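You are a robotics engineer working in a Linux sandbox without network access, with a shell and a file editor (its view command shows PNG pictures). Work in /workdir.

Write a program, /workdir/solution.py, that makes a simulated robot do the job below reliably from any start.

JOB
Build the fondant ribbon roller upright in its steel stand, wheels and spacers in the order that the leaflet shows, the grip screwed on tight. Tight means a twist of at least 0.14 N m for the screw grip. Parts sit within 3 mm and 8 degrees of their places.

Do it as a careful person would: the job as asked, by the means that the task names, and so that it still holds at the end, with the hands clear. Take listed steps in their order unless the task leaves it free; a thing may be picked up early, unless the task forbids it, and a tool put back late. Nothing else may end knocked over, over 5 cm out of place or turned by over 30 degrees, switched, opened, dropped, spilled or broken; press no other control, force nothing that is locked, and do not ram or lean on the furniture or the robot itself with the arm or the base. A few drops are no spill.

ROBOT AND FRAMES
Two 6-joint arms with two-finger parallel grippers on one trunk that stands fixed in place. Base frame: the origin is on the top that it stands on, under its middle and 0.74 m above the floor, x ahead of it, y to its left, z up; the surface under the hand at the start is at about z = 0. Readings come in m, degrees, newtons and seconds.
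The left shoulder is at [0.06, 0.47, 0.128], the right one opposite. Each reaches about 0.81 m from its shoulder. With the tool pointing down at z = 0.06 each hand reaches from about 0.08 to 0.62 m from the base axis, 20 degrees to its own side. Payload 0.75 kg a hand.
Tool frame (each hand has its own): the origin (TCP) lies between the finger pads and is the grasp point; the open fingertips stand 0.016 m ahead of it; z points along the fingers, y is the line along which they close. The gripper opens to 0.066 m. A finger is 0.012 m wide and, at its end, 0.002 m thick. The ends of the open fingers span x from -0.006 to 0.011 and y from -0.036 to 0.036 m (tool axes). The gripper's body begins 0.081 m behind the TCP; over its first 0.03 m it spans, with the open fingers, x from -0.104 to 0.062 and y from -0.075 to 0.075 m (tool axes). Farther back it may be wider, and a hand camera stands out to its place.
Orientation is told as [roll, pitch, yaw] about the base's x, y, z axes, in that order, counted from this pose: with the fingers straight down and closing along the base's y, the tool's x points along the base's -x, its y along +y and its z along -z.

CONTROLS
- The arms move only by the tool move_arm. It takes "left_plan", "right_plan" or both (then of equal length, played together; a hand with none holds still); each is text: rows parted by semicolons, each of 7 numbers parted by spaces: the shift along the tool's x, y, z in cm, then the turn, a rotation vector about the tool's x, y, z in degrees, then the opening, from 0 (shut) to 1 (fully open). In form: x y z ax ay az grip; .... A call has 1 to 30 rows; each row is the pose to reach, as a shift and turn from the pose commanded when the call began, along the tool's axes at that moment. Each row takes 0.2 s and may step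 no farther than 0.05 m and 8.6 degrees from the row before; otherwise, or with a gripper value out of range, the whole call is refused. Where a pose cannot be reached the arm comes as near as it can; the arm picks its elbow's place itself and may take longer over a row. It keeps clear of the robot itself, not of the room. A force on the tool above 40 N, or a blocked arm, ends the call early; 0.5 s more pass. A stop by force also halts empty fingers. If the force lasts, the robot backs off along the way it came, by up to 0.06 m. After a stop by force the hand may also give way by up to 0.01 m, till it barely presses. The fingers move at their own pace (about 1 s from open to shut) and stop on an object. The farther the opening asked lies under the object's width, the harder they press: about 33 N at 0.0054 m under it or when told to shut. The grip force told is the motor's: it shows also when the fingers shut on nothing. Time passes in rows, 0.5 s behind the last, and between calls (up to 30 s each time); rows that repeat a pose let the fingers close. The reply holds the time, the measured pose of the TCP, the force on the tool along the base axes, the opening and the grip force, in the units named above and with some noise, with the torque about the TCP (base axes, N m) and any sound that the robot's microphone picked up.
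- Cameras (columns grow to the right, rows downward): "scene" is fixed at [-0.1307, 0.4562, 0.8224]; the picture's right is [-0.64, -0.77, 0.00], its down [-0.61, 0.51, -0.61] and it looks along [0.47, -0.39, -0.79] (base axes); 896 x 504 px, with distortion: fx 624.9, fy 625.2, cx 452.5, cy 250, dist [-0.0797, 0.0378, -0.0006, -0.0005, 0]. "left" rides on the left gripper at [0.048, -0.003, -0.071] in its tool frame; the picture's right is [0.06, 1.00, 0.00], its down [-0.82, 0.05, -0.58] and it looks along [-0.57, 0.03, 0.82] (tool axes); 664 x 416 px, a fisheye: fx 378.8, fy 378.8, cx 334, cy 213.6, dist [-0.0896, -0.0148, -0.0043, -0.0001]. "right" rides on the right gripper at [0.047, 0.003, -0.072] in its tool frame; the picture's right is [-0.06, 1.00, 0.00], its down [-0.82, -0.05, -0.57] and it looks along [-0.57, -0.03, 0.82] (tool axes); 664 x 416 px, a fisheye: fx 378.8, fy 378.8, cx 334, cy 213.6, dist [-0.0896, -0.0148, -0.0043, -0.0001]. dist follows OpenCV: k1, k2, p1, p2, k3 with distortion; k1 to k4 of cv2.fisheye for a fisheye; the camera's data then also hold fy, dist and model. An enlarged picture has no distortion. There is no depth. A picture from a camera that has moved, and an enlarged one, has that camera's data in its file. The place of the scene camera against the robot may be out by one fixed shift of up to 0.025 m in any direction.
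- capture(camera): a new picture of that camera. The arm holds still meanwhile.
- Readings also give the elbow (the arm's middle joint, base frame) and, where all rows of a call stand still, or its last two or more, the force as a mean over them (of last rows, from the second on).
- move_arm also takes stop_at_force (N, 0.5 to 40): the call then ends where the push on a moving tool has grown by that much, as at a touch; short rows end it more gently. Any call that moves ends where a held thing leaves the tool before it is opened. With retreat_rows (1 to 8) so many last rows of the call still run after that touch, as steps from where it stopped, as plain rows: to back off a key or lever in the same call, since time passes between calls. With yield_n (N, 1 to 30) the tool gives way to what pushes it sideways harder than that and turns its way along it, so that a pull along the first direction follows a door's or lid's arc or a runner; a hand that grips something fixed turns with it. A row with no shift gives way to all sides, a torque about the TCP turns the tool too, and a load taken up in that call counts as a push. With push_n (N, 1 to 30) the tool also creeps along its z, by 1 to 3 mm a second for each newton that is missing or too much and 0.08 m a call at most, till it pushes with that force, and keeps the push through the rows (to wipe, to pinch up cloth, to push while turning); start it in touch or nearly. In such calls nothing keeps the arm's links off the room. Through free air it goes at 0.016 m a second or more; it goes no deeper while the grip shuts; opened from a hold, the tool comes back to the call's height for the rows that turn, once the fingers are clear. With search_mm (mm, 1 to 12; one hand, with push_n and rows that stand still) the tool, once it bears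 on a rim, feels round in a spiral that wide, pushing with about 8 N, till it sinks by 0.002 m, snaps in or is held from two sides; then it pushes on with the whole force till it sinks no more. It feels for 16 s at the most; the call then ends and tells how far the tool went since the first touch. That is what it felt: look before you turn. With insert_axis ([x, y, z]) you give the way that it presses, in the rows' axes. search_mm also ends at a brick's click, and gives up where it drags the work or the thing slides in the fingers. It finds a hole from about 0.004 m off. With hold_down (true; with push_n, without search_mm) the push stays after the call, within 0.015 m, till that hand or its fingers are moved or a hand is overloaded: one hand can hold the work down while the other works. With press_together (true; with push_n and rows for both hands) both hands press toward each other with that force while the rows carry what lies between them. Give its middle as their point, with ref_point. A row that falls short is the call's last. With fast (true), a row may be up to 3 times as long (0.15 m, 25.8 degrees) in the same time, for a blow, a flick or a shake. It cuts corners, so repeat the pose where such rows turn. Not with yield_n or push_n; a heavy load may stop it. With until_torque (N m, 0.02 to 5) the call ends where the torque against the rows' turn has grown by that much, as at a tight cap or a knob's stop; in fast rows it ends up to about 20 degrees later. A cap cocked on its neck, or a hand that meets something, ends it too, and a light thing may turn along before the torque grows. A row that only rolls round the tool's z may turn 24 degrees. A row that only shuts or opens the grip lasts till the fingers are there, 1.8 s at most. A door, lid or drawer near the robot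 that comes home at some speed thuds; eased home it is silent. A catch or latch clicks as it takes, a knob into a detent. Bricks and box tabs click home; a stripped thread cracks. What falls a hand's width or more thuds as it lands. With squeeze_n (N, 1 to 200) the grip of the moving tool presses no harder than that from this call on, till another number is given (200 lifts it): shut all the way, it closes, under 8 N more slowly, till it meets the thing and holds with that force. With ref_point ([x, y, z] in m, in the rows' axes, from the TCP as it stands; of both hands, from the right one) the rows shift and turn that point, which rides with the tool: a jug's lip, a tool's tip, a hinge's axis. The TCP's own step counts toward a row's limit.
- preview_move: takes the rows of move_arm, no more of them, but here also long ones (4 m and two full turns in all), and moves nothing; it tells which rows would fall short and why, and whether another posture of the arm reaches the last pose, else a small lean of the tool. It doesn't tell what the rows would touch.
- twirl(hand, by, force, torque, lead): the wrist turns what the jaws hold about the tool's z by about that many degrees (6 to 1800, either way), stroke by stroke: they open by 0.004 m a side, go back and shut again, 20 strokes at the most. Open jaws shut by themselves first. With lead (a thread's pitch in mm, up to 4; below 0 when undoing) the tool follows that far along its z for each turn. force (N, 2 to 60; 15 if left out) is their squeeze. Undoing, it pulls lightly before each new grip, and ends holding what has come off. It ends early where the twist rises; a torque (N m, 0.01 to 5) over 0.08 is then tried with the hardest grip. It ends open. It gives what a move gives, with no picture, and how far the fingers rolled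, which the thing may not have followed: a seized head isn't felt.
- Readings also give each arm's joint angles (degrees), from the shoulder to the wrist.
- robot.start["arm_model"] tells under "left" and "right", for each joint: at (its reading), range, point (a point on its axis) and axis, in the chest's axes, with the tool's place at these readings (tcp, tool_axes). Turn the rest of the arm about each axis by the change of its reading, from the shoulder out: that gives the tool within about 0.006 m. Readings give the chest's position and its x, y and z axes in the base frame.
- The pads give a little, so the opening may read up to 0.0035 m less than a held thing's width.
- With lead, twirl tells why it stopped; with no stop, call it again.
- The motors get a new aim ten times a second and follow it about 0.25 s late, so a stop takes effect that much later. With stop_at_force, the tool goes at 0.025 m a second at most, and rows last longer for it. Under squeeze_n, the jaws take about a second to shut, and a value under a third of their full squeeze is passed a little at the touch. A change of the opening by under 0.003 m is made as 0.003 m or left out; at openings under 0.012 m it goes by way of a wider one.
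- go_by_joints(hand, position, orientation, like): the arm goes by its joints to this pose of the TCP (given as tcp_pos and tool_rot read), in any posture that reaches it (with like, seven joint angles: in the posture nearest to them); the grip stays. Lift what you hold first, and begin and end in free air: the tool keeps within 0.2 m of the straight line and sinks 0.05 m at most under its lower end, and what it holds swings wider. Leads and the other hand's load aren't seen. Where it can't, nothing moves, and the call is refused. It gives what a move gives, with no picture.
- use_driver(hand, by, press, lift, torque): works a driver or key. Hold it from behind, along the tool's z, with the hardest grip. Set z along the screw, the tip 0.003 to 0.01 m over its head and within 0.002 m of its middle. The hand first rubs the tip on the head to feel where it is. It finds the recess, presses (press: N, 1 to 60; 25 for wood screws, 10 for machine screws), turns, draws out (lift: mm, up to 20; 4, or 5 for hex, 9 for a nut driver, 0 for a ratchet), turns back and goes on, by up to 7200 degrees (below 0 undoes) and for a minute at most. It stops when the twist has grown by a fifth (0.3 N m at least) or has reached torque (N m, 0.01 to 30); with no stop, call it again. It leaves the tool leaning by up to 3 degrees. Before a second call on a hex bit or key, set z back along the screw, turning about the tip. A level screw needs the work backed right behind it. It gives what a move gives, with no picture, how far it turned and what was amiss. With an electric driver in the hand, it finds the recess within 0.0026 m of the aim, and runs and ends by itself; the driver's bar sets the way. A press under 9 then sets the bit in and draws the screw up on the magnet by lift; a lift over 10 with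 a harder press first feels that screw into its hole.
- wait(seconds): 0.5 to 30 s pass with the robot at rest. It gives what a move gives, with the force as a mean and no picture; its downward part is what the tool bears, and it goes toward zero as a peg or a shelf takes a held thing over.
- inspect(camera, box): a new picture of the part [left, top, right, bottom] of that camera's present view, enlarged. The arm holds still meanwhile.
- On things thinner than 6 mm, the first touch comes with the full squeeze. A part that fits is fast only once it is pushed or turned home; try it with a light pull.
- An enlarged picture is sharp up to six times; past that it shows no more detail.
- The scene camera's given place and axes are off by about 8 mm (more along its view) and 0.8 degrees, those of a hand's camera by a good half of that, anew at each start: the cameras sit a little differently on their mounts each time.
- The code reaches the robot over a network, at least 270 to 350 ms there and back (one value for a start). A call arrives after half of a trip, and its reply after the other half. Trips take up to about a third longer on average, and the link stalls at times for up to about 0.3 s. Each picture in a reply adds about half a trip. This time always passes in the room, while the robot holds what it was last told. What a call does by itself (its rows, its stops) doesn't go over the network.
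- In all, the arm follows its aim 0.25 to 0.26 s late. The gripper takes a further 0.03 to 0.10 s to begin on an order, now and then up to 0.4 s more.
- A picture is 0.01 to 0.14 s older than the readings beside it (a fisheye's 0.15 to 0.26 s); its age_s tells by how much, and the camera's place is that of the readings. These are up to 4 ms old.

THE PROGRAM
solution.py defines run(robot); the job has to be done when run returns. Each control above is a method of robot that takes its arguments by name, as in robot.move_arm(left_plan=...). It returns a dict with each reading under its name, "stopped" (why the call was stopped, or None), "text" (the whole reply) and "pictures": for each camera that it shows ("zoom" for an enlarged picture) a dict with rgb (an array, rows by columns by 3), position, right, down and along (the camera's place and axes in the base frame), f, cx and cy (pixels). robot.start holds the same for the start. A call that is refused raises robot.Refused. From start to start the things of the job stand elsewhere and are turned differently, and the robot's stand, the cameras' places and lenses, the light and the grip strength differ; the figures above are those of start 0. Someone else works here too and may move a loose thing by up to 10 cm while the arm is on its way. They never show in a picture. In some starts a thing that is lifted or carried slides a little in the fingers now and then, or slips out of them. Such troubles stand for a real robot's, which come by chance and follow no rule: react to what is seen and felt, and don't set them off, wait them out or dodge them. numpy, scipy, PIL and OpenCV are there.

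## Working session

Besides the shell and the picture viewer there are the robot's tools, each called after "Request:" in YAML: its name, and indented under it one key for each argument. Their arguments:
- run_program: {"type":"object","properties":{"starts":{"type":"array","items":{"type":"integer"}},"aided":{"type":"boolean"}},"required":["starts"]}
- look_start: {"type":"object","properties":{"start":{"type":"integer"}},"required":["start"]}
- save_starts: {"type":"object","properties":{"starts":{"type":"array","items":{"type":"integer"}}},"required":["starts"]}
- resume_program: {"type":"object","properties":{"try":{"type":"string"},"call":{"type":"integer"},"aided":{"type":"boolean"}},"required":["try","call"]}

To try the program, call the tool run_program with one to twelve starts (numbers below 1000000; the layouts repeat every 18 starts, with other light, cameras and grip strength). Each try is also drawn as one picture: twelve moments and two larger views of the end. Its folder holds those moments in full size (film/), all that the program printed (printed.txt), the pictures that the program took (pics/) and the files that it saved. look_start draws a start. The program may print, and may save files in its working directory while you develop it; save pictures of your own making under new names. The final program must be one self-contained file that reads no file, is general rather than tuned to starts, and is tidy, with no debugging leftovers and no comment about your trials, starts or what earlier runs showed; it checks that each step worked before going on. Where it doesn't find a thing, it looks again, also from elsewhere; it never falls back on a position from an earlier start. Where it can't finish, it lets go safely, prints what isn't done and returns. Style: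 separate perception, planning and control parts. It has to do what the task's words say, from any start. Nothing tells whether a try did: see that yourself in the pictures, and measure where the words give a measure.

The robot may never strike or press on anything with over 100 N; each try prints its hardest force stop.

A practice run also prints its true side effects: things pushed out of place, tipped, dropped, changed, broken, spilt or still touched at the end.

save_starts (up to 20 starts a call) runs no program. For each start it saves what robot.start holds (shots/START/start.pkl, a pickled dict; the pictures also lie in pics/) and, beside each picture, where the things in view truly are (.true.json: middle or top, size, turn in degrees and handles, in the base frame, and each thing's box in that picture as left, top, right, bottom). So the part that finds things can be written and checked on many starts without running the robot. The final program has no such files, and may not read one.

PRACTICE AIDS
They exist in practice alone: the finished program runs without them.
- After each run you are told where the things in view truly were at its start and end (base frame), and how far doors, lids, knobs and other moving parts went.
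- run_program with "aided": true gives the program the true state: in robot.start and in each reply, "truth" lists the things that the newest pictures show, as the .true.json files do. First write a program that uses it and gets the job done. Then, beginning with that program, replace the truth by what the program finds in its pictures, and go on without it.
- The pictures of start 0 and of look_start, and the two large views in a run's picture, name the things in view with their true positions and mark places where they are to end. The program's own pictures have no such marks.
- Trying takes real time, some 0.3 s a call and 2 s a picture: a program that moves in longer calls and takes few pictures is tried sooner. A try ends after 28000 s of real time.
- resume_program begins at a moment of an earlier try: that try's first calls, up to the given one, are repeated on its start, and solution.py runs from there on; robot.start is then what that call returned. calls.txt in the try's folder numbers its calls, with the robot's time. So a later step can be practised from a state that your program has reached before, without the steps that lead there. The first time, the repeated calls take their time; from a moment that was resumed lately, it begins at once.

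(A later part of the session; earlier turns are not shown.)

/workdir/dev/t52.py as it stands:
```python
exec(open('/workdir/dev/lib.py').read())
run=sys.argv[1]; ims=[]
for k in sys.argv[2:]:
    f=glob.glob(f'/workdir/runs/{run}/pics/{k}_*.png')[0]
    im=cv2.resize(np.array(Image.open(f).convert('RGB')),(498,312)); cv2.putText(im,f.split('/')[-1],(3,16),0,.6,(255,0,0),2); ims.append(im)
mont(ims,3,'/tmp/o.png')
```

```bash
cd /workdir && cat src/p_control.py; ls runs/022_start2021/pics | grep png | tr '\n' ' '
```

```text
# ----------------------------------------------------------------------------
# Control: soft joints with friction
# ----------------------------------------------------------------------------


class Friction:
    """How far each joint's command has to lead its reading; learnt from every free move.

    The lead is a sum of: a constant, sag under load, friction, and friction that grows with load.
    """

    TYPICAL = np.array([[0, 0, 0.20, 0], [0, -0.19, 0.60, 0.07], [0, -0.10, 0.45, 0],
                        [0, -0.2, 0.12, 0.7], [0, 0, 0.22, 0], [0, 0, 0.23, 0]]) * DEG
    DOUBT = np.array([[0.02, 0, 0.06, 0], [0.1, 0.04, 0.15, 0.02], [0.1, 0.04, 0.15, 0],
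                      [0.02, 0.2, 0.06, 0.2], [0.02, 0.2, 0.06, 0], [0.02, 0, 0.06, 0]]) * DEG
    NOISE = 0.15 * DEG

    def __init__(self, chain):
        self.chain = chain
        self.weights = self.TYPICAL.copy()
        self.doubt = np.array([np.diag(row**2) for row in self.DOUBT])

    def terms(self, joints, heading):
        load = self.chain.load(joints)
        return np.stack([np.ones(6), load, heading, heading * np.abs(load)], 1)

    def lead(self, joints, heading):
        return np.sum(self.terms(joints, heading) * self.weights, 1)

    def learn(self, joints, heading, lead, moved):
        terms = self.terms(joints, heading)
        surprise = lead - self.lead(joints, heading)
        for k in np.flatnonzero(moved & (np.abs(surprise) < 5 * self.NOISE)):
            spread = self.doubt[k] @ terms[k]
            gain = spread / (terms[k] @ spread + self.NOISE**2)
            self.weights[k] += gain * surprise[k]
            self.doubt[k] -= np.outer(gain, spread)


class Arm:
    """One arm. Poses and joint angles that go in and out are true ones, not readings."""

    LONGEST_ROW = 0.044  # as a stride, it also keeps a row's turn under 8.6 degrees
    IDLE_TWIST = 0.05  # N m, what the last joint's own friction takes

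    def __init__(self, robot, side):
        self.robot, self.side, self.reply = robot, side, robot.start
        self.outward = 1 if side == "left" else -1
        self.read_chain = Chain(np.add(robot.start["chest position"], robot.start["arm_model"][side]["point"][1]))
        self.calibration = Calibration(self.read_chain, self.read_pose(), robot.start["pictures"][side])
        self.chain = self.calibration.chain
        self.first_view = View(robot.start["pictures"][side], self.calibration, self.gap())
        self.friction = Friction(self.read_chain)
        self.opening = 1.0
        self.synchronise()

    def read_pose(self):
        turn = Rotation.from_euler("xyz", self.reply[self.side + "_tool_rot"], degrees=True)
        return frame(self.reply[self.side + "_tcp_pos"], turn.as_matrix() @ FINGERS_DOWN)

    def readings(self):
        return self.read_chain.joints(self.read_pose(), stretch=True)

    def joints(self):
        return self.readings() + self.calibration.offsets

    def pose(self):
        return self.chain.pose(self.joints())

    def gap(self):
        return self.reply[self.side + "_finger_gap"]

    def width(self):
        """How far apart the fingers may be during the next move."""
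        return max(self.gap(), self.opening * FULL_GAP)

    def look(self):
        return View(self.robot.capture(camera=self.side)["pictures"][self.side], self.calibration, self.gap())

    def outlook(self, joints):
        """A view without a picture of its own: it tells what the camera would see in this posture."""
        view = copy.copy(self.first_view)
        view.joints, view.fingers = joints - self.calibration.offsets, finger_solids(self.width())
        view.place()
        return view

    def look_closely(self, points):
        """An enlarged picture of the part of the hand's view that holds these points."""
        pixels = self.outlook(self.joints()).project(points)
        box = np.clip([pixels.min(0) - 15, pixels.max(0) + 15], 0, self.first_view.rgb.shape[1::-1])
        reply = self.robot.inspect(camera=self.side, box=box.astype(int).ravel().tolist())
        return View(reply["pictures"]["zoom"], self.calibration, self.gap())

    def synchronise(self):
        """Makes the robot's commanded pose known again, by commanding the place where the arm is."""
        self.heading = np.zeros(6)
        self.command = self.readings() + self.friction.lead(self.readings(), self.heading)
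        pose = self.read_chain.pose(self.command)
        angles = Rotation.from_matrix(pose[:3, :3] @ FINGERS_DOWN).as_euler("xyz", degrees=True)
        self.reply = self.robot.go_by_joints(hand=self.side, position=pose[:3, 3].tolist(), orientation=angles.tolist(),
                                             like=list(self.reply[self.side + "_joint angles"]))

    def send(self, commands, **options):
        """Plays joint commands as rows, adding rows where a step would be too long."""
        rows = [self.command]
        for command in commands:
            splits = (np.linspace(rows[-1], command, count) for count in itertools.count(2))
            rows += list(next(split for split in splits if strides(self.read_chain, split).max() < self.LONGEST_ROW)[1:])
        for chunk in np.array_split(np.array(rows[1:]), (len(rows) - 2) // 30 + 1):
            steps = inverse(self.read_chain.pose(self.command)) @ self.read_chain.pose(chunk)
            numbers = np.c_[steps[:, :3, 3] * 100, rotation_vector(steps[:, :3, :3]) / DEG, [self.opening] * len(chunk)]
            plan = "; ".join(" ".join(f"{number:.4f}" for number in row) for row in numbers)
            self.reply = self.robot.move_arm(**{self.side + "_plan": plan}, **options)
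            self.command = chunk[-1]
            if self.reply["stopped"]:
                stopped = self.reply["stopped"]
                self.synchronise()
                raise Stopped(f"the {self.side} arm stopped: {stopped}")

    def follow(self, path, bias=0.0, **options):
        """Runs along a path of joint angles, each command leading by what friction and sag will take."""
        held, commands, run = self.readings(), [], np.zeros(6)
        for joints in path - self.calibration.offsets:
            moving = np.abs(joints - held) > 0.08 * DEG
            heading = np.where(moving, np.sign(joints - held), self.heading)
            run = np.where(heading == self.heading, run, 0) + moving * np.abs(joints - held)
            bias = np.where(heading == self.heading, bias, 0)
            self.heading, held = heading, np.where(moving, joints, held)
            commands.append(held + self.friction.lead(held, heading) + bias)
        self.send(commands + commands[-1:], **options)
        if not options:
            self.friction.learn(self.readings(), self.heading, self.command - self.readings(), run > DEG)

    def drift(self, joints):
        """Goes to a posture with no lead for friction: during a long turn of the last joint, the others creep there."""
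        self.heading, readings = np.zeros(6), joints - self.calibration.offsets
        self.send([readings + self.friction.lead(readings, self.heading)] * 2)

    def checked(self, path):
        if not self.chain.allowed(path, 12 * DEG).all():
            raise Trouble(f"a move lies out of the {self.side} arm's reach")
        return path

    def glide(self, pose, step=0.012):
        """Moves the tool straight to a pose; joints that go on as before keep the lead that they have shown to need."""
        bias = self.command - self.readings() - self.friction.lead(self.readings(), self.heading)
        self.follow(self.checked(straight(self.chain, self.pose(), pose, step)), np.clip(bias, -0.15 * DEG, 0.15 * DEG))

    def above(self, pose, height):
        joints = raised(self.chain, pose, height, slack=8 * DEG)
        if joints is None:
            raise Trouble(f"the {self.side} hand cannot get high enough")
        return joints

    def rise(self, height, step=0.012):
        self.glide(self.chain.pose(self.above(self.pose(), height)), step)

    def centre(self, point, target):
        """Brings a point of the tool frame straight over a target, with the wrist alone: its joints stick least."""
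        for _ in range(5):
            lever = self.pose()[:3, :3] @ point
            miss = (target - self.pose()[:3, 3] - lever)[:2]
            if length(miss) < 0.7 * MM:
                break
            jacobian = self.chain.jacobian(self.joints())[:, 3:5]
            effect = (jacobian[:3] + np.cross(jacobian[3:].T, lever).T)[:2]
            change = np.r_[0, 0, 0, np.linalg.solve(effect.T @ effect + 0.03**2 * np.eye(2), effect.T @ miss), 0]
            heading = np.where(np.abs(change) > 0.03 * DEG, np.sign(change), self.heading)
            turned = self.readings() + change + self.friction.lead(self.readings(), 0.85 * heading)
            command = np.where(heading == self.heading, self.command + change, turned)
            self.heading = heading
            self.send([command, command])

    def feel_for_hole(self):
        """Lets the robot feel round for a hole under the held part, and push the part in."""
        with contextlib.suppress(Stopped):
            self.send([self.command] * 2, push_n=6, search_mm=4, insert_axis=(-UP @ self.read_pose()[:3, :3]).tolist())
            self.synchronise()

    def twist(self):
        """How hard the tool turns clockwise, as seen from above; N m."""
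        self.reply = self.robot.wait(seconds=0.5)
        return self.reply[self.side + "_torque"][2] - self.IDLE_TWIST

    def screw(self, axis, angle, **options):
        """Screws the tool down about the z axis of a pose; tells whether a rising twist stopped it."""
        try:
            self.follow(self.checked(helix(self.chain, self.pose(), axis, angle)), **options)
        except Stopped as stop:
            if "torque" not in str(stop):
                raise
            return True
        return False

    def set_fingers(self, gap, squeeze=200):
        self.opening = gap / FULL_GAP
        self.send([self.command] * 2, squeeze_n=squeeze)


class Hold:
    """A part in a hand."""

    def __init__(self, arm, part, step):
        self.arm, self.part, self.grasp, self.rest = arm, part, step.grasp, step.rest
        self.held = inverse(arm.pose()) @ part.pose  # the part's pose in the tool frame
        self.held[1, 3] -= to_world(self.held, to_world(self.grasp.pose, PINCH) * UP)[1]  # shutting fingers centre it
        self.setbacks = 0

    def firm(self):
        return self.arm.opening == 0 and abs(self.arm.gap() - self.grasp.width) < 6 * MM

    def askew(self):
        """Whether the part has turned in the fingers since it was taken."""
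        return self.held[:3, 2] @ self.grasp.pose[2, :3] < np.cos(20 * DEG)

    def pose(self):
        return self.arm.pose() @ self.held

    def tool_for(self, pose):
        return pose @ inverse(self.held)

    def load(self):
        return to_world(self.held, np.vstack([solid.surface(10 * MM) for solid in self.part.kind.shape.solids]))

    def check(self, others=()):
        """Makes sure that the part is still between the fingers, and sees how it sits there now; returns the view."""
        kind = self.part.kind
        if not self.firm():
            raise Trouble(f"the fingers do not hold the {kind.name}")
        view = self.arm.look()
        fit = fit_in_hand(kind, self.held, view, others)
        trace("hand", view, kind, fit, view.tool @ self.held, others)
        if likeness(kind, fit, [view], others) < PLAUSIBLE:
            raise Trouble(f"the {kind.name} cannot be made out between the fingers")
        self.held = inverse(view.tool) @ fit.pose
        return view

    def check_shank(self, points):
        """Sees in an enlarged picture, which shows the given points too, how the held spindle's shank is turned."""
        view = self.arm.look_closely(np.vstack([points, to_world(self.pose(), circle(0.018, FLANGE_TOP, 8)[0])]))
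        fit = fit_shank(view.tool @ self.held, view)
        trace("shank", view, SHANK, fit, view.tool @ self.held, [(SPINDLE.shape.__class__().round(30, 58, 62), fit.pose)])
        if fit.support < 0.3:
            raise Trouble("the spindle's shank cannot be made out")
        self.held = inverse(view.tool) @ fit.pose
        return view

    def check_below(self, height, base):
        """Makes sure that the part has got down to this height, upright and on the axis of the part that takes it."""
        self.check([(base.kind.shape, base.pose)])
        pose = self.pose()
        trace("in", off=(pose[:3, 3] - np.r_[base.pose[:2, 3], height]) / MM, tilt=float(np.arccos(abs(pose[2, 2])) / DEG))
        if pose[2, 3] > height or length((pose - base.pose)[:2, 3]) > 7 * MM or pose[2, 2] < np.cos(15 * DEG):
            raise Trouble(f"the {self.part.kind.name} has caught on the {base.kind.name}")

    def lower(self, height):
        """Takes the part slowly down until it should be at this height; the soft joints give way if it meets something."""
        for tolerance in (MM, 2.5 * MM):
            if self.pose()[2, 3] > height + tolerance:
                self.arm.glide(shifted(self.arm.pose(), UP * (height - self.pose()[2, 3])), 0.004)

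    def bring_over(self, pose, check=True):
        """Brings the part to a pose from just above it, where it may be checked once more."""
        self.arm.glide(shifted(self.tool_for(pose), UP * 6 * MM), 0.008)
        if check:
            self.check()
        self.arm.glide(self.tool_for(pose), 0.004)
        self.arm.centre(self.held[:3, 3], pose[:3, 3])
        trace("over", miss=(self.pose()[:3, 3] - pose[:3, 3]) / MM, turn=rotation_vector((self.pose() @ inverse(pose))[:3, :3]) / DEG)

    def take_anew(self, joints, squeeze):
        """Lets go of the screw grip, turns the hand back to this posture and shuts the fingers on it again."""
        self.arm.set_fingers(opening_for(self.grasp))
        self.arm.drift(joints)
        self.arm.set_fingers(0.0, squeeze)
        self.held = inverse(self.grasp.pose)
        if not self.firm():
            raise Trouble(f"the fingers did not get the {self.part.kind.name}")

    def tighten(self, wanted):
        """Screws on in small steps, not so far that the pads slip off, up to this twist; returns the twist felt."""
        for _ in range(12):
            self.arm.screw(self.pose(), 4 * DEG)
            twist = self.arm.twist()
            trace("tighten", twist=float(twist), spin=self.arm.joints()[5] / DEG)
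            if twist >= wanted:
                break
        return twist


000_left.png 000_right.png 000_scene.png 009_left.png 011_left.png 016_right.png 018_right.png 021_right.png 023_right.png 026_right.png 028_right.png 031_right.png 033_right.png 036_right.png 038_right.png 041_right.png 043_right.png 047_left.png 050_left.png 053_left.png 055_left.png 058_left.png 060_left.png 063_left.png 065_left.png 068_left.png 070_left.png 073_left.png 081_left.png 082_zoom.png 085_left.png 086_zoom.png 090_left.png 092_left.png 096_left.png 098_left.png 109_left.png 111_left.png 118_left.png 122_left.png 125_left.png 136_left.png 138_left.png 143_left.png 148_left.png 150_left.png 161_left.png 163_left.png 168_left.png 173_left.png 176_left.png 190_left.png 192_left.png 196_left.png 201_left.png 203_left.png 213_left.png 215_left.png 220_left.png 224_left.png 227_left.png 235_left.png 237_left.png 241_left.png 245_left.png 247_left.png 260_left.png 262_left.png 265_left.png 271_left.png 273_left.png 286_left.png 288_left.png 291_left.png 295_left.png 297_left.png 310_left.png 312_left.png 318_left.png 324_left.png 326_left.png 334_left.png 337_left.png 340_left.png 344_left.png 346_left.png 358_left.png 360_left.png 368_left.png 372_left.png 376_left.png 385_left.png 387_left.png 389_left.png 391_left.png 394_left.png 396_left.png 398_left.png 400_left.png 402_left.png 404_left.png 406_left.png 408_left.png 411_right.png 414_right.png 416_right.png 418_right.png 420_right.png 422_right.png 424_right.png 426_right.png 428_right.png 430_right.png 432_right.png 434_right.png 438_left.png 455_left.png 462_left.png 471_left.png 473_left.png 548_left.png 
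```

```bash
cd /workdir && export OMP_NUM_THREADS=1 OPENBLAS_NUM_THREADS=1 && python dev/t52.py 022_start2021 368 372 376 385 387 389 438 455 462 471 473 548; awk '{print substr($0,1,230)}' runs/022_start2021/calls.txt | sed -n '312,342p' | tr '\n' ';'; cat runs/022_start2021/pics/376_left.json | head -40
```

```text
312 637.0 s move_arm;313 638.3 s move_arm;314 640.0 s move_arm;315 642.5 s move_arm;316 647.3 s move_arm;317 647.7 s capture;318 650.4 s move_arm;319 650.7 s capture;320 653.1 s move_arm;321 654.4 s move_arm;322 655.6 s move_arm;323 656.9 s move_arm;324 658.2 s move_arm;325 659.4 s move_arm;326 661.3 s move_arm;327 661.6 s capture;328 663.1 s move_arm;329 664.6 s move_arm;330 666.5 s move_arm;331 666.9 s capture;332 680.9 s move_arm;333 686.2 s move_arm;334 686.6 s capture;335 688.4 s move_arm;336 689.8 s move_arm;337 691.6 s move_arm;338 692.7 s go_by_joints;339 694.1 s move_arm;340 700.2 s move_arm;341 706.0 s move_arm;342 710.6 s move_arm;{"position": [0.2883, 0.1034, 0.1529], "right": [-0.9767, -0.0188, -0.214], "down": [-0.0611, 0.9793, 0.1926], "along": [0.206, 0.2012, -0.9577], "f": 378.8, "cx": 334.0, "cy": 213.6, "fy": 378.8, "dist": [-0.0896, -0.0148, -0.0043, -0.0001], "model": "fisheye", "age_s": 0.233}
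```

View /tmp/o.png

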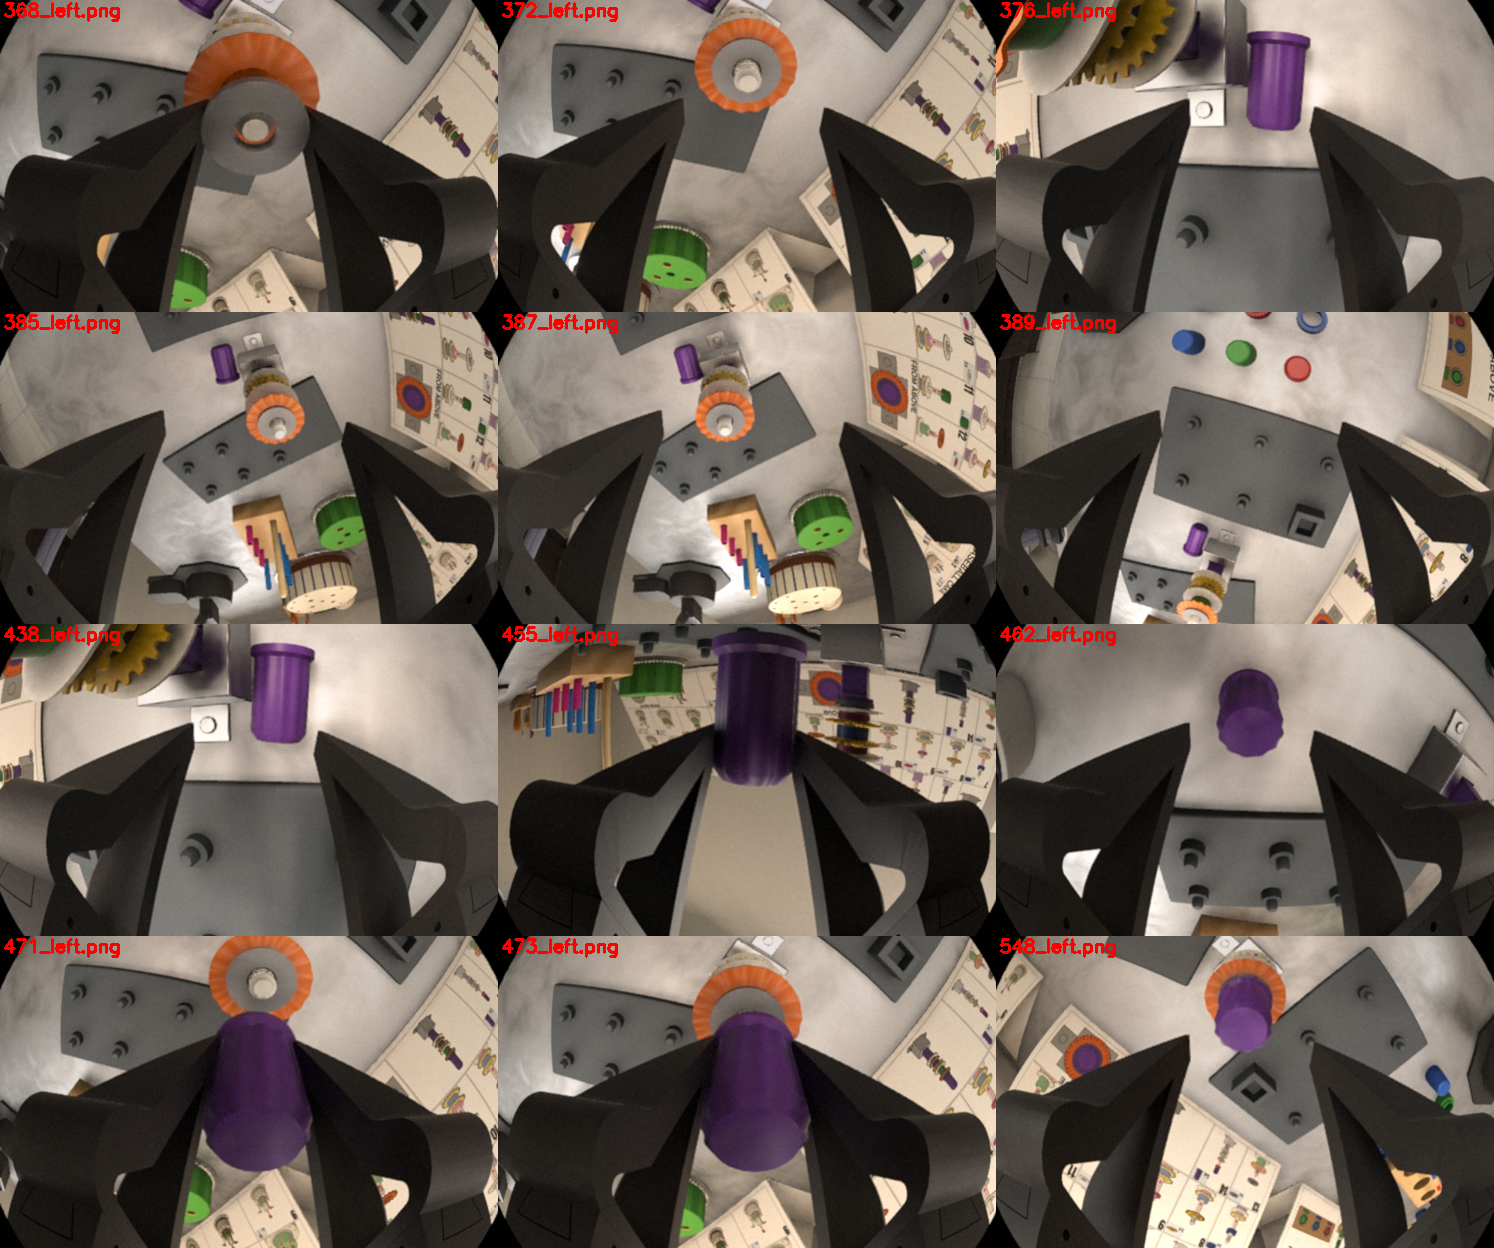

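```bash
cd /workdir && cmp solution.py final_v2.py && cmp solution.py runs/022_start2021/solution.py && sed -n 1,45p solution.py && tail -22 solution.py && grep -n -i -E "trace|checkpoint|debug|trial|start [0-9]|run [0-9]|earlier|TODO|savefig|imwrite|\.save\(" solution.py; awk 'length>140' solution.py | wc -l
```

```text
"""Builds the fondant ribbon roller in its stand with a two-armed robot.

The program has five parts: the parts' shapes and the arms' geometry, perception
(pictures to poses and obstacles), planning (grasps and paths), control (moves on
soft joints) and the job itself. Lengths are in metres and angles in radians,
except where a name or a comment says degrees.
"""
import contextlib
import copy
import functools
import itertools
from collections import namedtuple

import cv2
import numpy as np
from scipy import ndimage
from scipy.optimize import least_squares, minimize
from scipy.spatial import ConvexHull, cKDTree
from scipy.spatial.transform import Rotation

MM = 0.001
DEG = np.pi / 180
UP = np.array([0.0, 0.0, 1.0])


class Trouble(Exception):
    """A step did not work out; the message says what was seen or felt."""


class Stopped(Trouble):
    """The robot ended a move early."""


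class NoRoom(Trouble):
    """The hand cannot bring the held part to any of the poses asked for."""


# ----------------------------------------------------------------------------
# Geometry: poses are 4 x 4 matrices; most functions also take stacks of them
# ----------------------------------------------------------------------------

FINGERS_DOWN = np.diag([-1.0, 1.0, -1.0])


def about(axis, angle):
                    self.set_aside()
                if self.busy:
                    self.park(self.busy)
                return
            except self.failures as trouble:
                print(f"Withdrawing: {trouble}.")

    def undone(self):
        """The names of the parts that are not in their places."""
        return [kind.name for kind in ORDER[len(self.scene.built) if self.scene else 0:]]


def run(robot):
    job = Job(robot)
    try:
        for count in range(len(ORDER) + 1):
            job.reach_stage(count)
    except Trouble as trouble:
        print(f"Giving up: {trouble}.")
    finally:
        job.withdraw()
        print(f"Not in place: {', '.join(job.undone())}." if job.undone() else "The roller is built.")
537:    def scores(self, trials, effect, blur):
538:        """How well each of many trial moves fits; effect turns a move into the edge points' shifts along their normals."""
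541:        indices = (np.rint((some @ effect.T + self.reach) / (steps[1] - steps[0])) for some in np.array_split(trials, 16))
565:            trials = np.random.default_rng(0).uniform(-2, 2, (800 * len(ways), len(ways)))
566:            step = trials[np.argmax(search.scores(trials, effect, blur) * (1 - 0.01 * np.sum(trials**2, 1)))]
0
```

```bash
cd /workdir && grep -n "#" solution.py | grep -v "# -----" | sed 's/.*#/#/' | awk '{print substr($0,1,130)}'
```

```text
# Geometry: poses are 4 x 4 matrices; most functions also take stacks of them
# Shapes of the parts and of the gripper
# A shape's origin is the middle of its underside; clarity is the share of its edges that a picture usually shows.
# mm, across the mouth of every ring's hole
# height at which the rings lie on their peg boards
# The order that the leaflet shows, from the spindle's flange upward.
# on the spindle, above the end of its shank
# where the spindle's shank ends in the stand
# the middle of the finger pads, along the tool's x
# where the pads press on a part
# two corners of the end of a shut finger
# finger rail
# back plate
# hand camera
# second camera and its bracket
# motor and wrist
# Perception: pictures, and fitting shapes to their edges
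# the tangent's series: an enlarged picture as a fisheye's
# support: how well the count edge points in view were met, 0 to 1
# steps in log brightness below this are grain
# and from this on they are plain edges
# foreshortened edges keep fewer points
# Perception: finding the rings
# corners of the part of the top that is searched
# pixel: where the middle of the ring's underside appears
# Perception: where the hands truly are
# Perception: finding the stand, and parts wherever and however they lie
# The least likeness at which a part counts as seen: among things of like shape and colour, anywhere, where it is expected.
# a ring seen edge on meets some edges in any picture, so a wide turn has to fit well
# How parts come to rest, other than rings on their faces: the lean of the z axis, and the height of the middle.
# a wide stretch of the colour is some other thing
# Perception: everything else on the top, as a cloud of points
# Planning: the room that the hands have
# place, radius, height
# parts as they were believed to lie, until a close look did not show them
# a fingertip may graze a board, if there is no better way
# Planning: grasps, and the steps that bring a part to its place
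# pose: the tool in the part's frame; final: whether the part can be mounted when held so.
# Where a part may be let go, the height that it comes down from, and how far it falls from each pose.
# the hands come down on loose parts from this far above
# by the wall over the hole
# take the part with the tool here; put it down at rest, unless that is None
# Planning: paths
# Planning: where to look from
# the middle of the camera's clear view, in the tool frame
# Survey stations of the left arm (mirrored for the right one): the aim's offset from the middle of the work,
# and the tool's yaw, tilt and side lean in degrees. They differ widely so that they pin down the arm's errors.
# Where to look as well, a row at a time, while something is missing: aims on the top, and the tool's yaw.
# Control: soft joints with friction
# as a stride, it also keeps a row's turn under 8.6 degrees
# N m, what the last joint's own friction takes
# the part's pose in the tool frame
# shutting fingers centre it
# The job
# for each part
# while screwing, the last joint goes from minus this to plus this
# N m; the job asks for at least 0.14
# ValueError: a picture with nothing usable in it
# of the work
# where each hand has seen the rod's tip
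# Getting about
# Looking round
# Taking and putting down
# Building
# the first look tells how to turn the wrist
# it has just been seen going in
# the same result again points to an error in the arm's own height
# Setbacks
```

Request:
run_program:
  starts: [2017,2020,2023,2024,2026,2027,2030,2031,3011,3018]

```text
start 2017: the program ran to its end; ended at 998 s after 416 calls; force stops 0; side effects: none; picture: runs/023_start2017/film.png
truly, at the start (base frame, m): roller spindle middle [0.118, 0.201, 0.077], turned -136.0 degrees; washer middle [0.409, -0.045, 0.022], turned -88.0 degrees; edge wheel middle [0.274, 0.188, 0.023], turned -85.0 degrees; narrow spacer middle [0.28, -0.112, 0.023], turned -88.0 degrees; stitch wheel middle [0.176, 0.263, 0.023], turned -85.0 degrees; medium spacer middle [0.343, -0.048, 0.025], turned -88.0 degrees; stitch wheel middle [0.356, 0.281, 0.023], turned -85.0 degrees; narrow spacer middle [0.346, -0.11, 0.023], turned -88.0 degrees; edge wheel middle [0.184, 0.18, 0.023], turned -85.0 degrees; wide spacer middle [0.411, -0.107, 0.03], turned -88.0 degrees; wavy wheel middle [0.266, 0.272, 0.023], turned -85.0 degrees; washer middle [0.277, -0.051, 0.022], turned -88.0 degrees; screw grip middle [0.494, 0.074, 0.015], turned 29.0 degrees; centre rod middle [0.296, -0.209, 0.099], turned 90.0 degrees; spacer peg board middle [0.38, -0.077, 0.015], turned -88.0 degrees; short dowel straw middle [0.25, -0.209, 0.049], turned 90.0 degrees
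truly, at the end (base frame, m): roller spindle middle [0.348, 0.07, 0.085], turned -92.0 degrees; washer middle [0.348, 0.07, 0.144], turned -120.0 degrees; edge wheel middle [0.348, 0.07, 0.077], turned -53.0 degrees; narrow spacer middle [0.348, 0.07, 0.082], turned -67.0 degrees; stitch wheel middle [0.348, 0.07, 0.103], turned -88.0 degrees; medium spacer middle [0.348, 0.07, 0.096], turned -83.0 degrees; stitch wheel middle [0.348, 0.07, 0.088], turned -118.0 degrees; narrow spacer middle [0.348, 0.07, 0.109], turned -97.0 degrees; edge wheel middle [0.348, 0.07, 0.114], turned -146.0 degrees; wide spacer middle [0.348, 0.07, 0.127], turned -74.0 degrees; wavy wheel middle [0.348, 0.069, 0.139], turned -108.0 degrees; screw grip middle [0.348, 0.07, 0.172], turned 179.0 degrees; pinstriped tier middle [0.358, -0.54, 0.054], turned -90.0 degrees; long dowel straw middle [0.25, -0.347, 0.067], turned 90.0 degrees; long dowel straw middle [0.296, -0.347, 0.067], turned 90.0 degrees; screw ring middle [0.303, 0.437, 0.013], turned 90.0 degrees
The screw grip took a twist of 0.26 N m.
The roller is built.

start 2020: the program ran to its end; ended at 982 s after 404 calls; force stops 0; side effects: none; picture: runs/023_start2020/film.png
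truly, at the start (base frame, m): roller spindle middle [0.411, 0.125, 0.077], turned -84.0 degrees; washer middle [0.298, 0.011, 0.022], turned -84.0 degrees; edge wheel middle [0.362, 0.233, 0.023], turned -95.0 degrees; narrow spacer middle [0.173, -0.064, 0.023], turned -84.0 degrees; stitch wheel middle [0.279, 0.324, 0.023], turned -95.0 degrees; medium spacer middle [0.232, 0.004, 0.025], turned -84.0 degrees; stitch wheel middle [0.458, 0.309, 0.023], turned -95.0 degrees; narrow spacer middle [0.238, -0.057, 0.023], turned -84.0 degrees; edge wheel middle [0.272, 0.24, 0.023], turned -95.0 degrees; wide spacer middle [0.304, -0.05, 0.03], turned -84.0 degrees; wavy wheel middle [0.369, 0.317, 0.023], turned -95.0 degrees; washer middle [0.166, -0.002, 0.022], turned -84.0 degrees; screw grip middle [0.502, 0.057, 0.015], turned 111.0 degrees; centre rod middle [0.296, -0.159, 0.099], turned 90.0 degrees; wheel peg board middle [0.365, 0.275, 0.018], turned -95.0 degrees; short dowel straw middle [0.25, -0.159, 0.049], turned 90.0 degrees
truly, at the end (base frame, m): roller spindle middle [0.348, 0.12, 0.085], turned -93.0 degrees; washer middle [0.348, 0.12, 0.072], turned -40.0 degrees; edge wheel middle [0.348, 0.12, 0.077], turned -141.0 degrees; stitch wheel middle [0.348, 0.12, 0.088], turned -155.0 degrees; medium spacer middle [0.348, 0.12, 0.096], turned -40.0 degrees; stitch wheel middle [0.348, 0.12, 0.103], turned 7.0 degrees; narrow spacer middle [0.348, 0.12, 0.082], turned -27.0 degrees; edge wheel middle [0.348, 0.12, 0.114], turned -127.0 degrees; wide spacer middle [0.348, 0.12, 0.127], turned -91.0 degrees; wavy wheel middle [0.348, 0.12, 0.139], turned -112.0 degrees; washer middle [0.348, 0.12, 0.144], turned -40.0 degrees; screw grip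 middle [0.348, 0.12, 0.172], turned -16.0 degrees; pinstriped tier middle [0.358, -0.49, 0.054], turned -90.0 degrees; screw ring middle [0.233, 0.487, 0.013], turned 90.0 degrees; nozzle cover middle [0.233, 0.417, 0.021], turned 90.0 degrees; screw ring middle [0.303, 0.487, 0.013], turned 90.0 degrees
The screw grip took a twist of 0.21 N m.
The roller is built.

start 2023: the program ran to its end; ended at 1017 s after 459 calls; force stops 0; side effects: none; picture: runs/023_start2023/film.png
truly, at the start (base frame, m): roller spindle middle [0.24, 0.082, 0.077], turned -28.0 degrees; washer middle [0.395, 0.005, 0.022], turned -87.0 degrees; edge wheel middle [0.335, 0.25, 0.023], turned -91.0 degrees; narrow spacer middle [0.267, -0.064, 0.023], turned -87.0 degrees; stitch wheel middle [0.247, 0.336, 0.023], turned -91.0 degrees; medium spacer middle [0.329, 0.002, 0.025], turned -87.0 degrees; stitch wheel middle [0.427, 0.332, 0.023], turned -91.0 degrees; narrow spacer middle [0.333, -0.06, 0.023], turned -87.0 degrees; edge wheel middle [0.245, 0.253, 0.023], turned -91.0 degrees; wide spacer middle [0.399, -0.056, 0.03], turned -87.0 degrees; wavy wheel middle [0.337, 0.334, 0.023], turned -91.0 degrees; washer middle [0.263, -0.002, 0.022], turned -87.0 degrees; screw grip middle [0.45, 0.153, 0.015], turned 66.0 degrees; centre rod middle [0.296, -0.159, 0.099], turned 90.0 degrees; long dowel straw middle [0.296, -0.205, 0.067], turned 90.0 degrees; short dowel straw middle [0.25, -0.159, 0.049], turned 90.0 degrees
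truly, at the end (base frame, m): roller spindle middle [0.348, 0.12, 0.085], turned -2.0 degrees; washer middle [0.348, 0.12, 0.144], turned -43.0 degrees; edge wheel middle [0.348, 0.12, 0.077], turned -94.0 degrees; narrow spacer middle [0.348, 0.12, 0.082], turned -179.0 degrees; stitch wheel middle [0.348, 0.12, 0.088], turned -79.0 degrees; edge wheel middle [0.348, 0.12, 0.114], turned -95.0 degrees; wavy wheel middle [0.348, 0.12, 0.139], turned -112.0 degrees; washer middle [0.348, 0.12, 0.072], turned -34.0 degrees; screw grip middle [0.348, 0.12, 0.172], turned -31.0 degrees; pinstriped tier middle [0.358, -0.49, 0.054], turned -90.0 degrees; screw ring middle [0.233, 0.487, 0.013], turned 90.0 degrees; nozzle cover middle [0.233, 0.417, 0.021], turned 90.0 degrees; screw ring middle [0.303, 0.487, 0.013], turned 90.0 degrees; nozzle cover middle [0.303, 0.417, 0.021], turned 90.0 degrees; long dowel straw middle [0.25, -0.297, 0.067], turned 90.0 degrees; long dowel straw middle [0.296, -0.297, 0.067], turned 90.0 degrees
The screw grip took a twist of 0.23 N m.
The roller is built.

start 2024: the program ran to its end; ended at 1097 s after 461 calls; force stops 0; side effects: none; picture: runs/023_start2024/film.png
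truly, at the start (base frame, m): roller spindle middle [-0.037, 0.19, 0.018], turned -30.0 degrees; washer middle [0.259, -0.08, 0.022], turned -79.0 degrees; edge wheel middle [0.237, 0.127, 0.023], turned -91.0 degrees; narrow spacer middle [0.142, -0.167, 0.023], turned -79.0 degrees; stitch wheel middle [0.148, 0.212, 0.023], turned -91.0 degrees; medium spacer middle [0.194, -0.093, 0.025], turned -79.0 degrees; stitch wheel middle [0.328, 0.211, 0.023], turned -91.0 degrees; narrow spacer middle [0.206, -0.154, 0.023], turned -79.0 degrees; edge wheel middle [0.147, 0.128, 0.023], turned -91.0 degrees; wide spacer middle [0.271, -0.141, 0.03], turned -79.0 degrees; wavy wheel middle [0.238, 0.211, 0.023], turned -91.0 degrees; washer middle [0.129, -0.106, 0.022], turned -79.0 degrees; screw grip middle [0.385, -0.186, 0.015], turned -113.0 degrees; centre rod middle [0.246, -0.259, 0.099], turned 90.0 degrees; long dowel straw middle [0.246, -0.305, 0.067], turned 90.0 degrees; spacer peg board middle [0.236, -0.116, 0.015], turned -79.0 degrees
truly, at the end (base frame, m): roller spindle middle [0.298, 0.02, 0.085], turned -93.0 degrees; edge wheel middle [0.298, 0.02, 0.077], turned -155.0 degrees; stitch wheel middle [0.298, 0.02, 0.103], turned -80.0 degrees; medium spacer middle [0.298, 0.02, 0.096], turned -56.0 degrees; stitch wheel middle [0.298, 0.02, 0.088], turned -109.0 degrees; narrow spacer middle [0.298, 0.02, 0.082], turned -14.0 degrees; edge wheel middle [0.298, 0.02, 0.114], turned -80.0 degrees; wide spacer middle [0.298, 0.02, 0.127], turned -66.0 degrees; wavy wheel middle [0.297, 0.02, 0.139], turned -92.0 degrees; washer middle [0.297, 0.02, 0.144], turned -117.0 degrees; screw grip middle [0.298, 0.02, 0.172], turned -20.0 degrees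; long dowel straw middle [0.246, -0.397, 0.067], turned 90.0 degrees; long dowel straw middle [0.2, -0.397, 0.067], turned 90.0 degrees; pinstriped tier middle [0.308, -0.59, 0.054], turned -90.0 degrees; long dowel straw middle [0.246, -0.351, 0.067], turned 90.0 degrees; bottle holder middle [0.298, 0.565, 0.015], turned -90.0 degrees
The screw grip took a twist of 0.23 N m.
The roller is built.

start 2026: the program ran to its end; ended at 1023 s after 446 calls; force stops 0; side effects: none; picture: runs/023_start2026/film.png
truly, at the start (base frame, m): roller spindle middle [0.349, 0.086, 0.077], turned 38.0 degrees; washer middle [0.237, 0.007, 0.022], turned -85.0 degrees; edge wheel middle [0.307, 0.251, 0.023], turned -86.0 degrees; narrow spacer middle [0.111, -0.066, 0.023], turned -85.0 degrees; stitch wheel middle [0.211, 0.329, 0.023], turned -86.0 degrees; medium spacer middle [0.171, 0.001, 0.025], turned -85.0 degrees; stitch wheel middle [0.391, 0.341, 0.023], turned -86.0 degrees; narrow spacer middle [0.176, -0.06, 0.023], turned -85.0 degrees; edge wheel middle [0.217, 0.246, 0.023], turned -86.0 degrees; wide spacer middle [0.242, -0.054, 0.03], turned -85.0 degrees; wavy wheel middle [0.301, 0.335, 0.023], turned -86.0 degrees; washer middle [0.105, -0.004, 0.022], turned -85.0 degrees; screw grip middle [0.211, 0.159, 0.015], turned 95.0 degrees; pinstriped tier middle [0.308, -0.49, 0.054], turned -90.0 degrees; cake leaflet middle [0.582, -0.32, 0.133], turned -90.0 degrees; long dowel straw middle [0.246, -0.297, 0.067], turned 90.0 degrees
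truly, at the end (base frame, m): roller spindle middle [0.298, 0.12, 0.085], turned 88.0 degrees; edge wheel middle [0.298, 0.12, 0.114], turned -148.0 degrees; stitch wheel middle [0.298, 0.12, 0.088], turned -105.0 degrees; medium spacer middle [0.298, 0.12, 0.096], turned -54.0 degrees; stitch wheel middle [0.298, 0.12, 0.103], turned -105.0 degrees; edge wheel middle [0.298, 0.12, 0.077], turned -145.0 degrees; wide spacer middle [0.298, 0.12, 0.127], turned 165.0 degrees; wavy wheel middle [0.298, 0.12, 0.139], turned -120.0 degrees; washer middle [0.298, 0.12, 0.144], turned -84.0 degrees; screw grip middle [0.298, 0.12, 0.172], turned -125.0 degrees; pinstriped tier middle [0.308, -0.49, 0.054], turned -90.0 degrees; screw ring middle [0.253, 0.487, 0.013], turned 90.0 degrees; nozzle cover middle [0.253, 0.417, 0.021], turned 90.0 degrees; screw ring middle [0.323, 0.487, 0.013], turned 90.0 degrees; nozzle cover middle [0.323, 0.417, 0.021], turned 90.0 degrees; screw ring middle [0.183, 0.487, 0.013], turned 90.0 degrees
The screw grip took a twist of 0.25 N m.
The roller is built.

start 2027: the program ran to its end; ended at 1018 s after 438 calls; force stops 0; side effects: none; picture: runs/023_start2027/film.png
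truly, at the start (base frame, m): roller spindle middle [0.279, -0.092, 0.077], turned -77.0 degrees; washer middle [0.408, -0.22, 0.022], turned -98.0 degrees; edge wheel middle [0.36, -0.005, 0.023], turned -86.0 degrees; narrow spacer middle [0.269, -0.263, 0.023], turned -98.0 degrees; stitch wheel middle [0.264, 0.073, 0.023], turned -86.0 degrees; medium spacer middle [0.343, -0.211, 0.025], turned -98.0 degrees; stitch wheel middle [0.444, 0.086, 0.023], turned -86.0 degrees; narrow spacer middle [0.334, -0.272, 0.023], turned -98.0 degrees; edge wheel middle [0.271, -0.011, 0.023], turned -86.0 degrees; wide spacer middle [0.399, -0.282, 0.03], turned -98.0 degrees; wavy wheel middle [0.354, 0.079, 0.023], turned -86.0 degrees; washer middle [0.278, -0.201, 0.022], turned -98.0 degrees; screw grip middle [0.182, -0.275, 0.015], turned -162.0 degrees; bottle holder middle [0.348, 0.415, 0.015], turned -90.0 degrees; centre rod middle [0.296, -0.409, 0.099], turned 90.0 degrees; piping leaflet middle [0.632, 0.415, 0.133], turned -90.0 degrees
truly, at the end (base frame, m): roller spindle middle [0.348, -0.13, 0.085], turned -93.0 degrees; washer middle [0.348, -0.13, 0.144], turned 33.0 degrees; edge wheel middle [0.348, -0.13, 0.077], turned -43.0 degrees; narrow spacer middle [0.348, -0.13, 0.109], turned -57.0 degrees; stitch wheel middle [0.349, -0.13, 0.088], turned -119.0 degrees; medium spacer middle [0.348, -0.13, 0.096], turned 2.0 degrees; stitch wheel middle [0.348, -0.13, 0.103], turned -87.0 degrees; narrow spacer middle [0.348, -0.13, 0.082], turned -56.0 degrees; edge wheel middle [0.348, -0.13, 0.114], turned -131.0 degrees; wide spacer middle [0.348, -0.13, 0.127], turned -56.0 degrees; wavy wheel middle [0.348, -0.13, 0.139], turned -133.0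 degrees; washer middle [0.348, -0.13, 0.072], turned 121.0 degrees; screw grip middle [0.348, -0.13, 0.172], turned 142.0 degrees; centre rod middle [0.296, -0.409, 0.099], turned 90.0 degrees; long dowel straw middle [0.296, -0.501, 0.067], turned 90.0 degrees; long dowel straw middle [0.25, -0.547, 0.067], turned 90.0 degrees
The screw grip took a twist of 0.23 N m.
The roller is built.

start 2030: the program ran to its end; ended at 1114 s after 474 calls; force stops 0; side effects: none; picture: runs/023_start2030/film.png
truly, at the start (base frame, m): roller spindle middle [0.295, 0.175, 0.077], turned -150.0 degrees; washer middle [0.389, 0.02, 0.022], turned -81.0 degrees; edge wheel middle [0.284, 0.24, 0.023], turned -92.0 degrees; narrow spacer middle [0.268, -0.061, 0.023], turned -81.0 degrees; stitch wheel middle [0.198, 0.327, 0.023], turned -92.0 degrees; medium spacer middle [0.324, 0.01, 0.025], turned -81.0 degrees; stitch wheel middle [0.377, 0.32, 0.023], turned -92.0 degrees; narrow spacer middle [0.333, -0.051, 0.023], turned -81.0 degrees; edge wheel middle [0.194, 0.243, 0.023], turned -92.0 degrees; wide spacer middle [0.399, -0.041, 0.03], turned -81.0 degrees; wavy wheel middle [0.287, 0.324, 0.023], turned -92.0 degrees; washer middle [0.259, 0.0, 0.022], turned -81.0 degrees; screw grip middle [0.16, 0.013, 0.015], turned -136.0 degrees; centre rod middle [0.296, -0.159, 0.099], turned 90.0 degrees; spacer peg board middle [0.364, -0.015, 0.015], turned -81.0 degrees; long dowel straw middle [0.296, -0.205, 0.067], turned 90.0 degrees
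truly, at the end (base frame, m): roller spindle middle [0.348, 0.12, 0.085], turned -92.0 degrees; washer middle [0.348, 0.12, 0.144], turned -36.0 degrees; edge wheel middle [0.348, 0.12, 0.077], turned -112.0 degrees; narrow spacer middle [0.348, 0.12, 0.082], turned -101.0 degrees; stitch wheel middle [0.348, 0.12, 0.103], turned -94.0 degrees; medium spacer middle [0.348, 0.12, 0.096], turned -72.0 degrees; stitch wheel middle [0.348, 0.12, 0.088], turned -66.0 degrees; edge wheel middle [0.348, 0.12, 0.114], turned -78.0 degrees; wide spacer middle [0.348, 0.12, 0.127], turned -66.0 degrees; wavy wheel middle [0.348, 0.12, 0.139], turned -48.0 degrees; washer middle [0.348, 0.12, 0.072], turned -129.0 degrees; screw grip middle [0.348, 0.12, 0.172], turned -48.0 degrees; pinstriped tier middle [0.358, -0.49, 0.054], turned -90.0 degrees; screw ring middle [0.233, 0.487, 0.013], turned 90.0 degrees; nozzle cover middle [0.233, 0.417, 0.021], turned 90.0 degrees; screw ring middle [0.303, 0.487, 0.013], turned 90.0 degrees
Step 13: the screw grip is not where it was.
The screw grip took a twist of 0.22 N m.
The roller is built.

start 2031: the program ran to its end; ended at 1131 s after 478 calls; force stops 0; side effects: none; picture: runs/023_start2031/film.png
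truly, at the start (base frame, m): roller spindle middle [0.194, -0.004, 0.077], turned 97.0 degrees; washer middle [0.298, -0.097, 0.022], turned -87.0 degrees; edge wheel middle [0.29, 0.135, 0.023], turned -90.0 degrees; narrow spacer middle [0.169, -0.166, 0.023], turned -87.0 degrees; stitch wheel middle [0.199, 0.218, 0.023], turned -90.0 degrees; medium spacer middle [0.232, -0.1, 0.025], turned -87.0 degrees; stitch wheel middle [0.379, 0.219, 0.023], turned -90.0 degrees; narrow spacer middle [0.235, -0.162, 0.023], turned -87.0 degrees; edge wheel middle [0.2, 0.134, 0.023], turned -90.0 degrees; wide spacer middle [0.301, -0.159, 0.03], turned -87.0 degrees; wavy wheel middle [0.289, 0.219, 0.023], turned -90.0 degrees; washer middle [0.166, -0.104, 0.022], turned -87.0 degrees; screw grip middle [0.348, -0.227, 0.015], turned -115.0 degrees; centre rod middle [0.246, -0.259, 0.099], turned 90.0 degrees; long dowel straw middle [0.246, -0.305, 0.067], turned 90.0 degrees; long dowel straw middle [0.246, -0.351, 0.067], turned 90.0 degrees
truly, at the end (base frame, m): roller spindle middle [0.298, 0.02, 0.085], turned 87.0 degrees; edge wheel middle [0.298, 0.02, 0.077], turned -157.0 degrees; stitch wheel middle [0.298, 0.02, 0.103], turned -93.0 degrees; medium spacer middle [0.298, 0.02, 0.096], turned -105.0 degrees; stitch wheel middle [0.298, 0.02, 0.088], turned -90.0 degrees; narrow spacer middle [0.298, 0.02, 0.082], turned 8.0 degrees; edge wheel middle [0.298, 0.02, 0.114], turned -139.0 degrees; wide spacer middle [0.298, 0.02, 0.127], turned -118.0 degrees; wavy wheel middle [0.298, 0.02, 0.139], turned -161.0 degrees; washer middle [0.298, 0.02, 0.144], turned -104.0 degrees; screw grip middle [0.298, 0.02, 0.172], turned 56.0 degrees; long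 dowel straw middle [0.246, -0.397, 0.067], turned 90.0 degrees; long dowel straw middle [0.2, -0.397, 0.067], turned 90.0 degrees; pinstriped tier middle [0.308, -0.59, 0.054], turned -90.0 degrees; long dowel straw middle [0.246, -0.351, 0.067], turned 90.0 degrees; bottle holder middle [0.298, 0.565, 0.015], turned -90.0 degrees
Step 3: the edge wheel has caught on the spindle.
The screw grip took a twist of 0.23 N m.
The roller is built.

start 3011: the program ran to its end; ended at 966 s after 414 calls; force stops 0; side effects: none; picture: runs/023_start3011/film.png
truly, at the start (base frame, m): roller spindle middle [0.172, 0.276, 0.077], turned -5.0 degrees; washer middle [0.321, -0.021, 0.022], turned -74.0 degrees; edge wheel middle [0.357, 0.18, 0.023], turned -90.0 degrees; narrow spacer middle [0.21, -0.116, 0.023], turned -74.0 degrees; stitch wheel middle [0.266, 0.263, 0.023], turned -90.0 degrees; medium spacer middle [0.257, -0.038, 0.025], turned -74.0 degrees; stitch wheel middle [0.446, 0.264, 0.023], turned -90.0 degrees; narrow spacer middle [0.274, -0.098, 0.023], turned -74.0 degrees; edge wheel middle [0.267, 0.179, 0.023], turned -90.0 degrees; wide spacer middle [0.337, -0.08, 0.03], turned -74.0 degrees; wavy wheel middle [0.356, 0.264, 0.023], turned -90.0 degrees; washer middle [0.194, -0.056, 0.022], turned -74.0 degrees; screw grip middle [0.305, 0.093, 0.015], turned 157.0 degrees; centre rod middle [0.296, -0.209, 0.099], turned 90.0 degrees; spacer peg board middle [0.3, -0.059, 0.015], turned -74.0 degrees; nozzle cover middle [0.303, 0.367, 0.021], turned 90.0 degrees
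truly, at the end (base frame, m): roller spindle middle [0.348, 0.07, 0.085], turned -1.0 degrees; washer middle [0.348, 0.07, 0.072], turned -74.0 degrees; edge wheel middle [0.348, 0.07, 0.077], turned -107.0 degrees; stitch wheel middle [0.348, 0.07, 0.088], turned -141.0 degrees; medium spacer middle [0.348, 0.07, 0.096], turned -47.0 degrees; stitch wheel middle [0.348, 0.07, 0.103], turned -107.0 degrees; narrow spacer middle [0.348, 0.07, 0.082], turned -68.0 degrees; edge wheel middle [0.348, 0.07, 0.114], turned -62.0 degrees; wide spacer middle [0.348, 0.07, 0.127], turned -62.0 degrees; wavy wheel middle [0.349, 0.07, 0.139], turned -122.0 degrees; washer middle [0.349, 0.07, 0.144], turned -50.0 degrees; screw grip middle [0.348, 0.07, 0.172], turned 179.0 degrees; pinstriped tier middle [0.358, -0.54, 0.054], turned -90.0 degrees; long dowel straw middle [0.25, -0.347, 0.067], turned 90.0 degrees; long dowel straw middle [0.296, -0.347, 0.067], turned 90.0 degrees; screw ring middle [0.233, 0.437, 0.013], turned 90.0 degrees
The screw grip took a twist of 0.21 N m.
The roller is built.

start 3018: the program ran to its end; ended at 1257 s after 510 calls; force stops 0; side effects: none; picture: runs/023_start3018/film.png
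truly, at the start (base frame, m): roller spindle middle [0.428, 0.024, 0.087], turned -158.0 degrees; washer middle [0.291, -0.124, 0.022], turned -116.0 degrees; edge wheel middle [0.304, 0.061, 0.023], turned -96.0 degrees; narrow spacer middle [0.146, -0.121, 0.023], turned -116.0 degrees; stitch wheel middle [0.223, 0.154, 0.023], turned -96.0 degrees; medium spacer middle [0.232, -0.095, 0.025], turned -116.0 degrees; stitch wheel middle [0.402, 0.135, 0.023], turned -96.0 degrees; narrow spacer middle [0.205, -0.15, 0.023], turned -116.0 degrees; edge wheel middle [0.214, 0.07, 0.023], turned -96.0 degrees; wide spacer middle [0.264, -0.18, 0.03], turned -116.0 degrees; wavy wheel middle [0.312, 0.144, 0.023], turned -96.0 degrees; washer middle [0.173, -0.066, 0.022], turned -116.0 degrees; screw grip middle [0.432, -0.085, 0.015], turned -155.0 degrees; centre rod middle [0.246, -0.309, 0.099], turned 90.0 degrees; wheel peg board middle [0.308, 0.103, 0.018], turned -96.0 degrees; long dowel straw middle [0.246, -0.355, 0.067], turned 90.0 degrees
truly, at the end (base frame, m): roller spindle middle [0.298, -0.03, 0.085], turned -93.0 degrees; washer middle [0.298, -0.03, 0.144], turned 1.0 degrees; edge wheel middle [0.298, -0.03, 0.114], turned -113.0 degrees; stitch wheel middle [0.298, -0.03, 0.088], turned -105.0 degrees; medium spacer middle [0.298, -0.03, 0.096], turned 120.0 degrees; stitch wheel middle [0.298, -0.03, 0.103], turned -115.0 degrees; edge wheel middle [0.298, -0.03, 0.077], turned -36.0 degrees; wide spacer middle [0.298, -0.03, 0.127], turned -60.0 degrees; wavy wheel middle [0.298, -0.03, 0.139], turned -113.0 degrees; screw grip middle [0.298, -0.03, 0.172], turned 26.0 degrees; long dowel straw middle [0.246, -0.447, 0.067], turned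 90.0 degrees; long dowel straw middle [0.2, -0.447, 0.067], turned 90.0 degrees; long dowel straw middle [0.246, -0.401, 0.067], turned 90.0 degrees; long dowel straw middle [0.246, -0.355, 0.067], turned 90.0 degrees; short dowel straw middle [0.2, -0.401, 0.049], turned 90.0 degrees; centre rod middle [0.246, -0.309, 0.099], turned 90.0 degrees
Step 13: the screw grip is not where it was.
The screw grip took a twist of 0.21 N m.
The roller is built.
```

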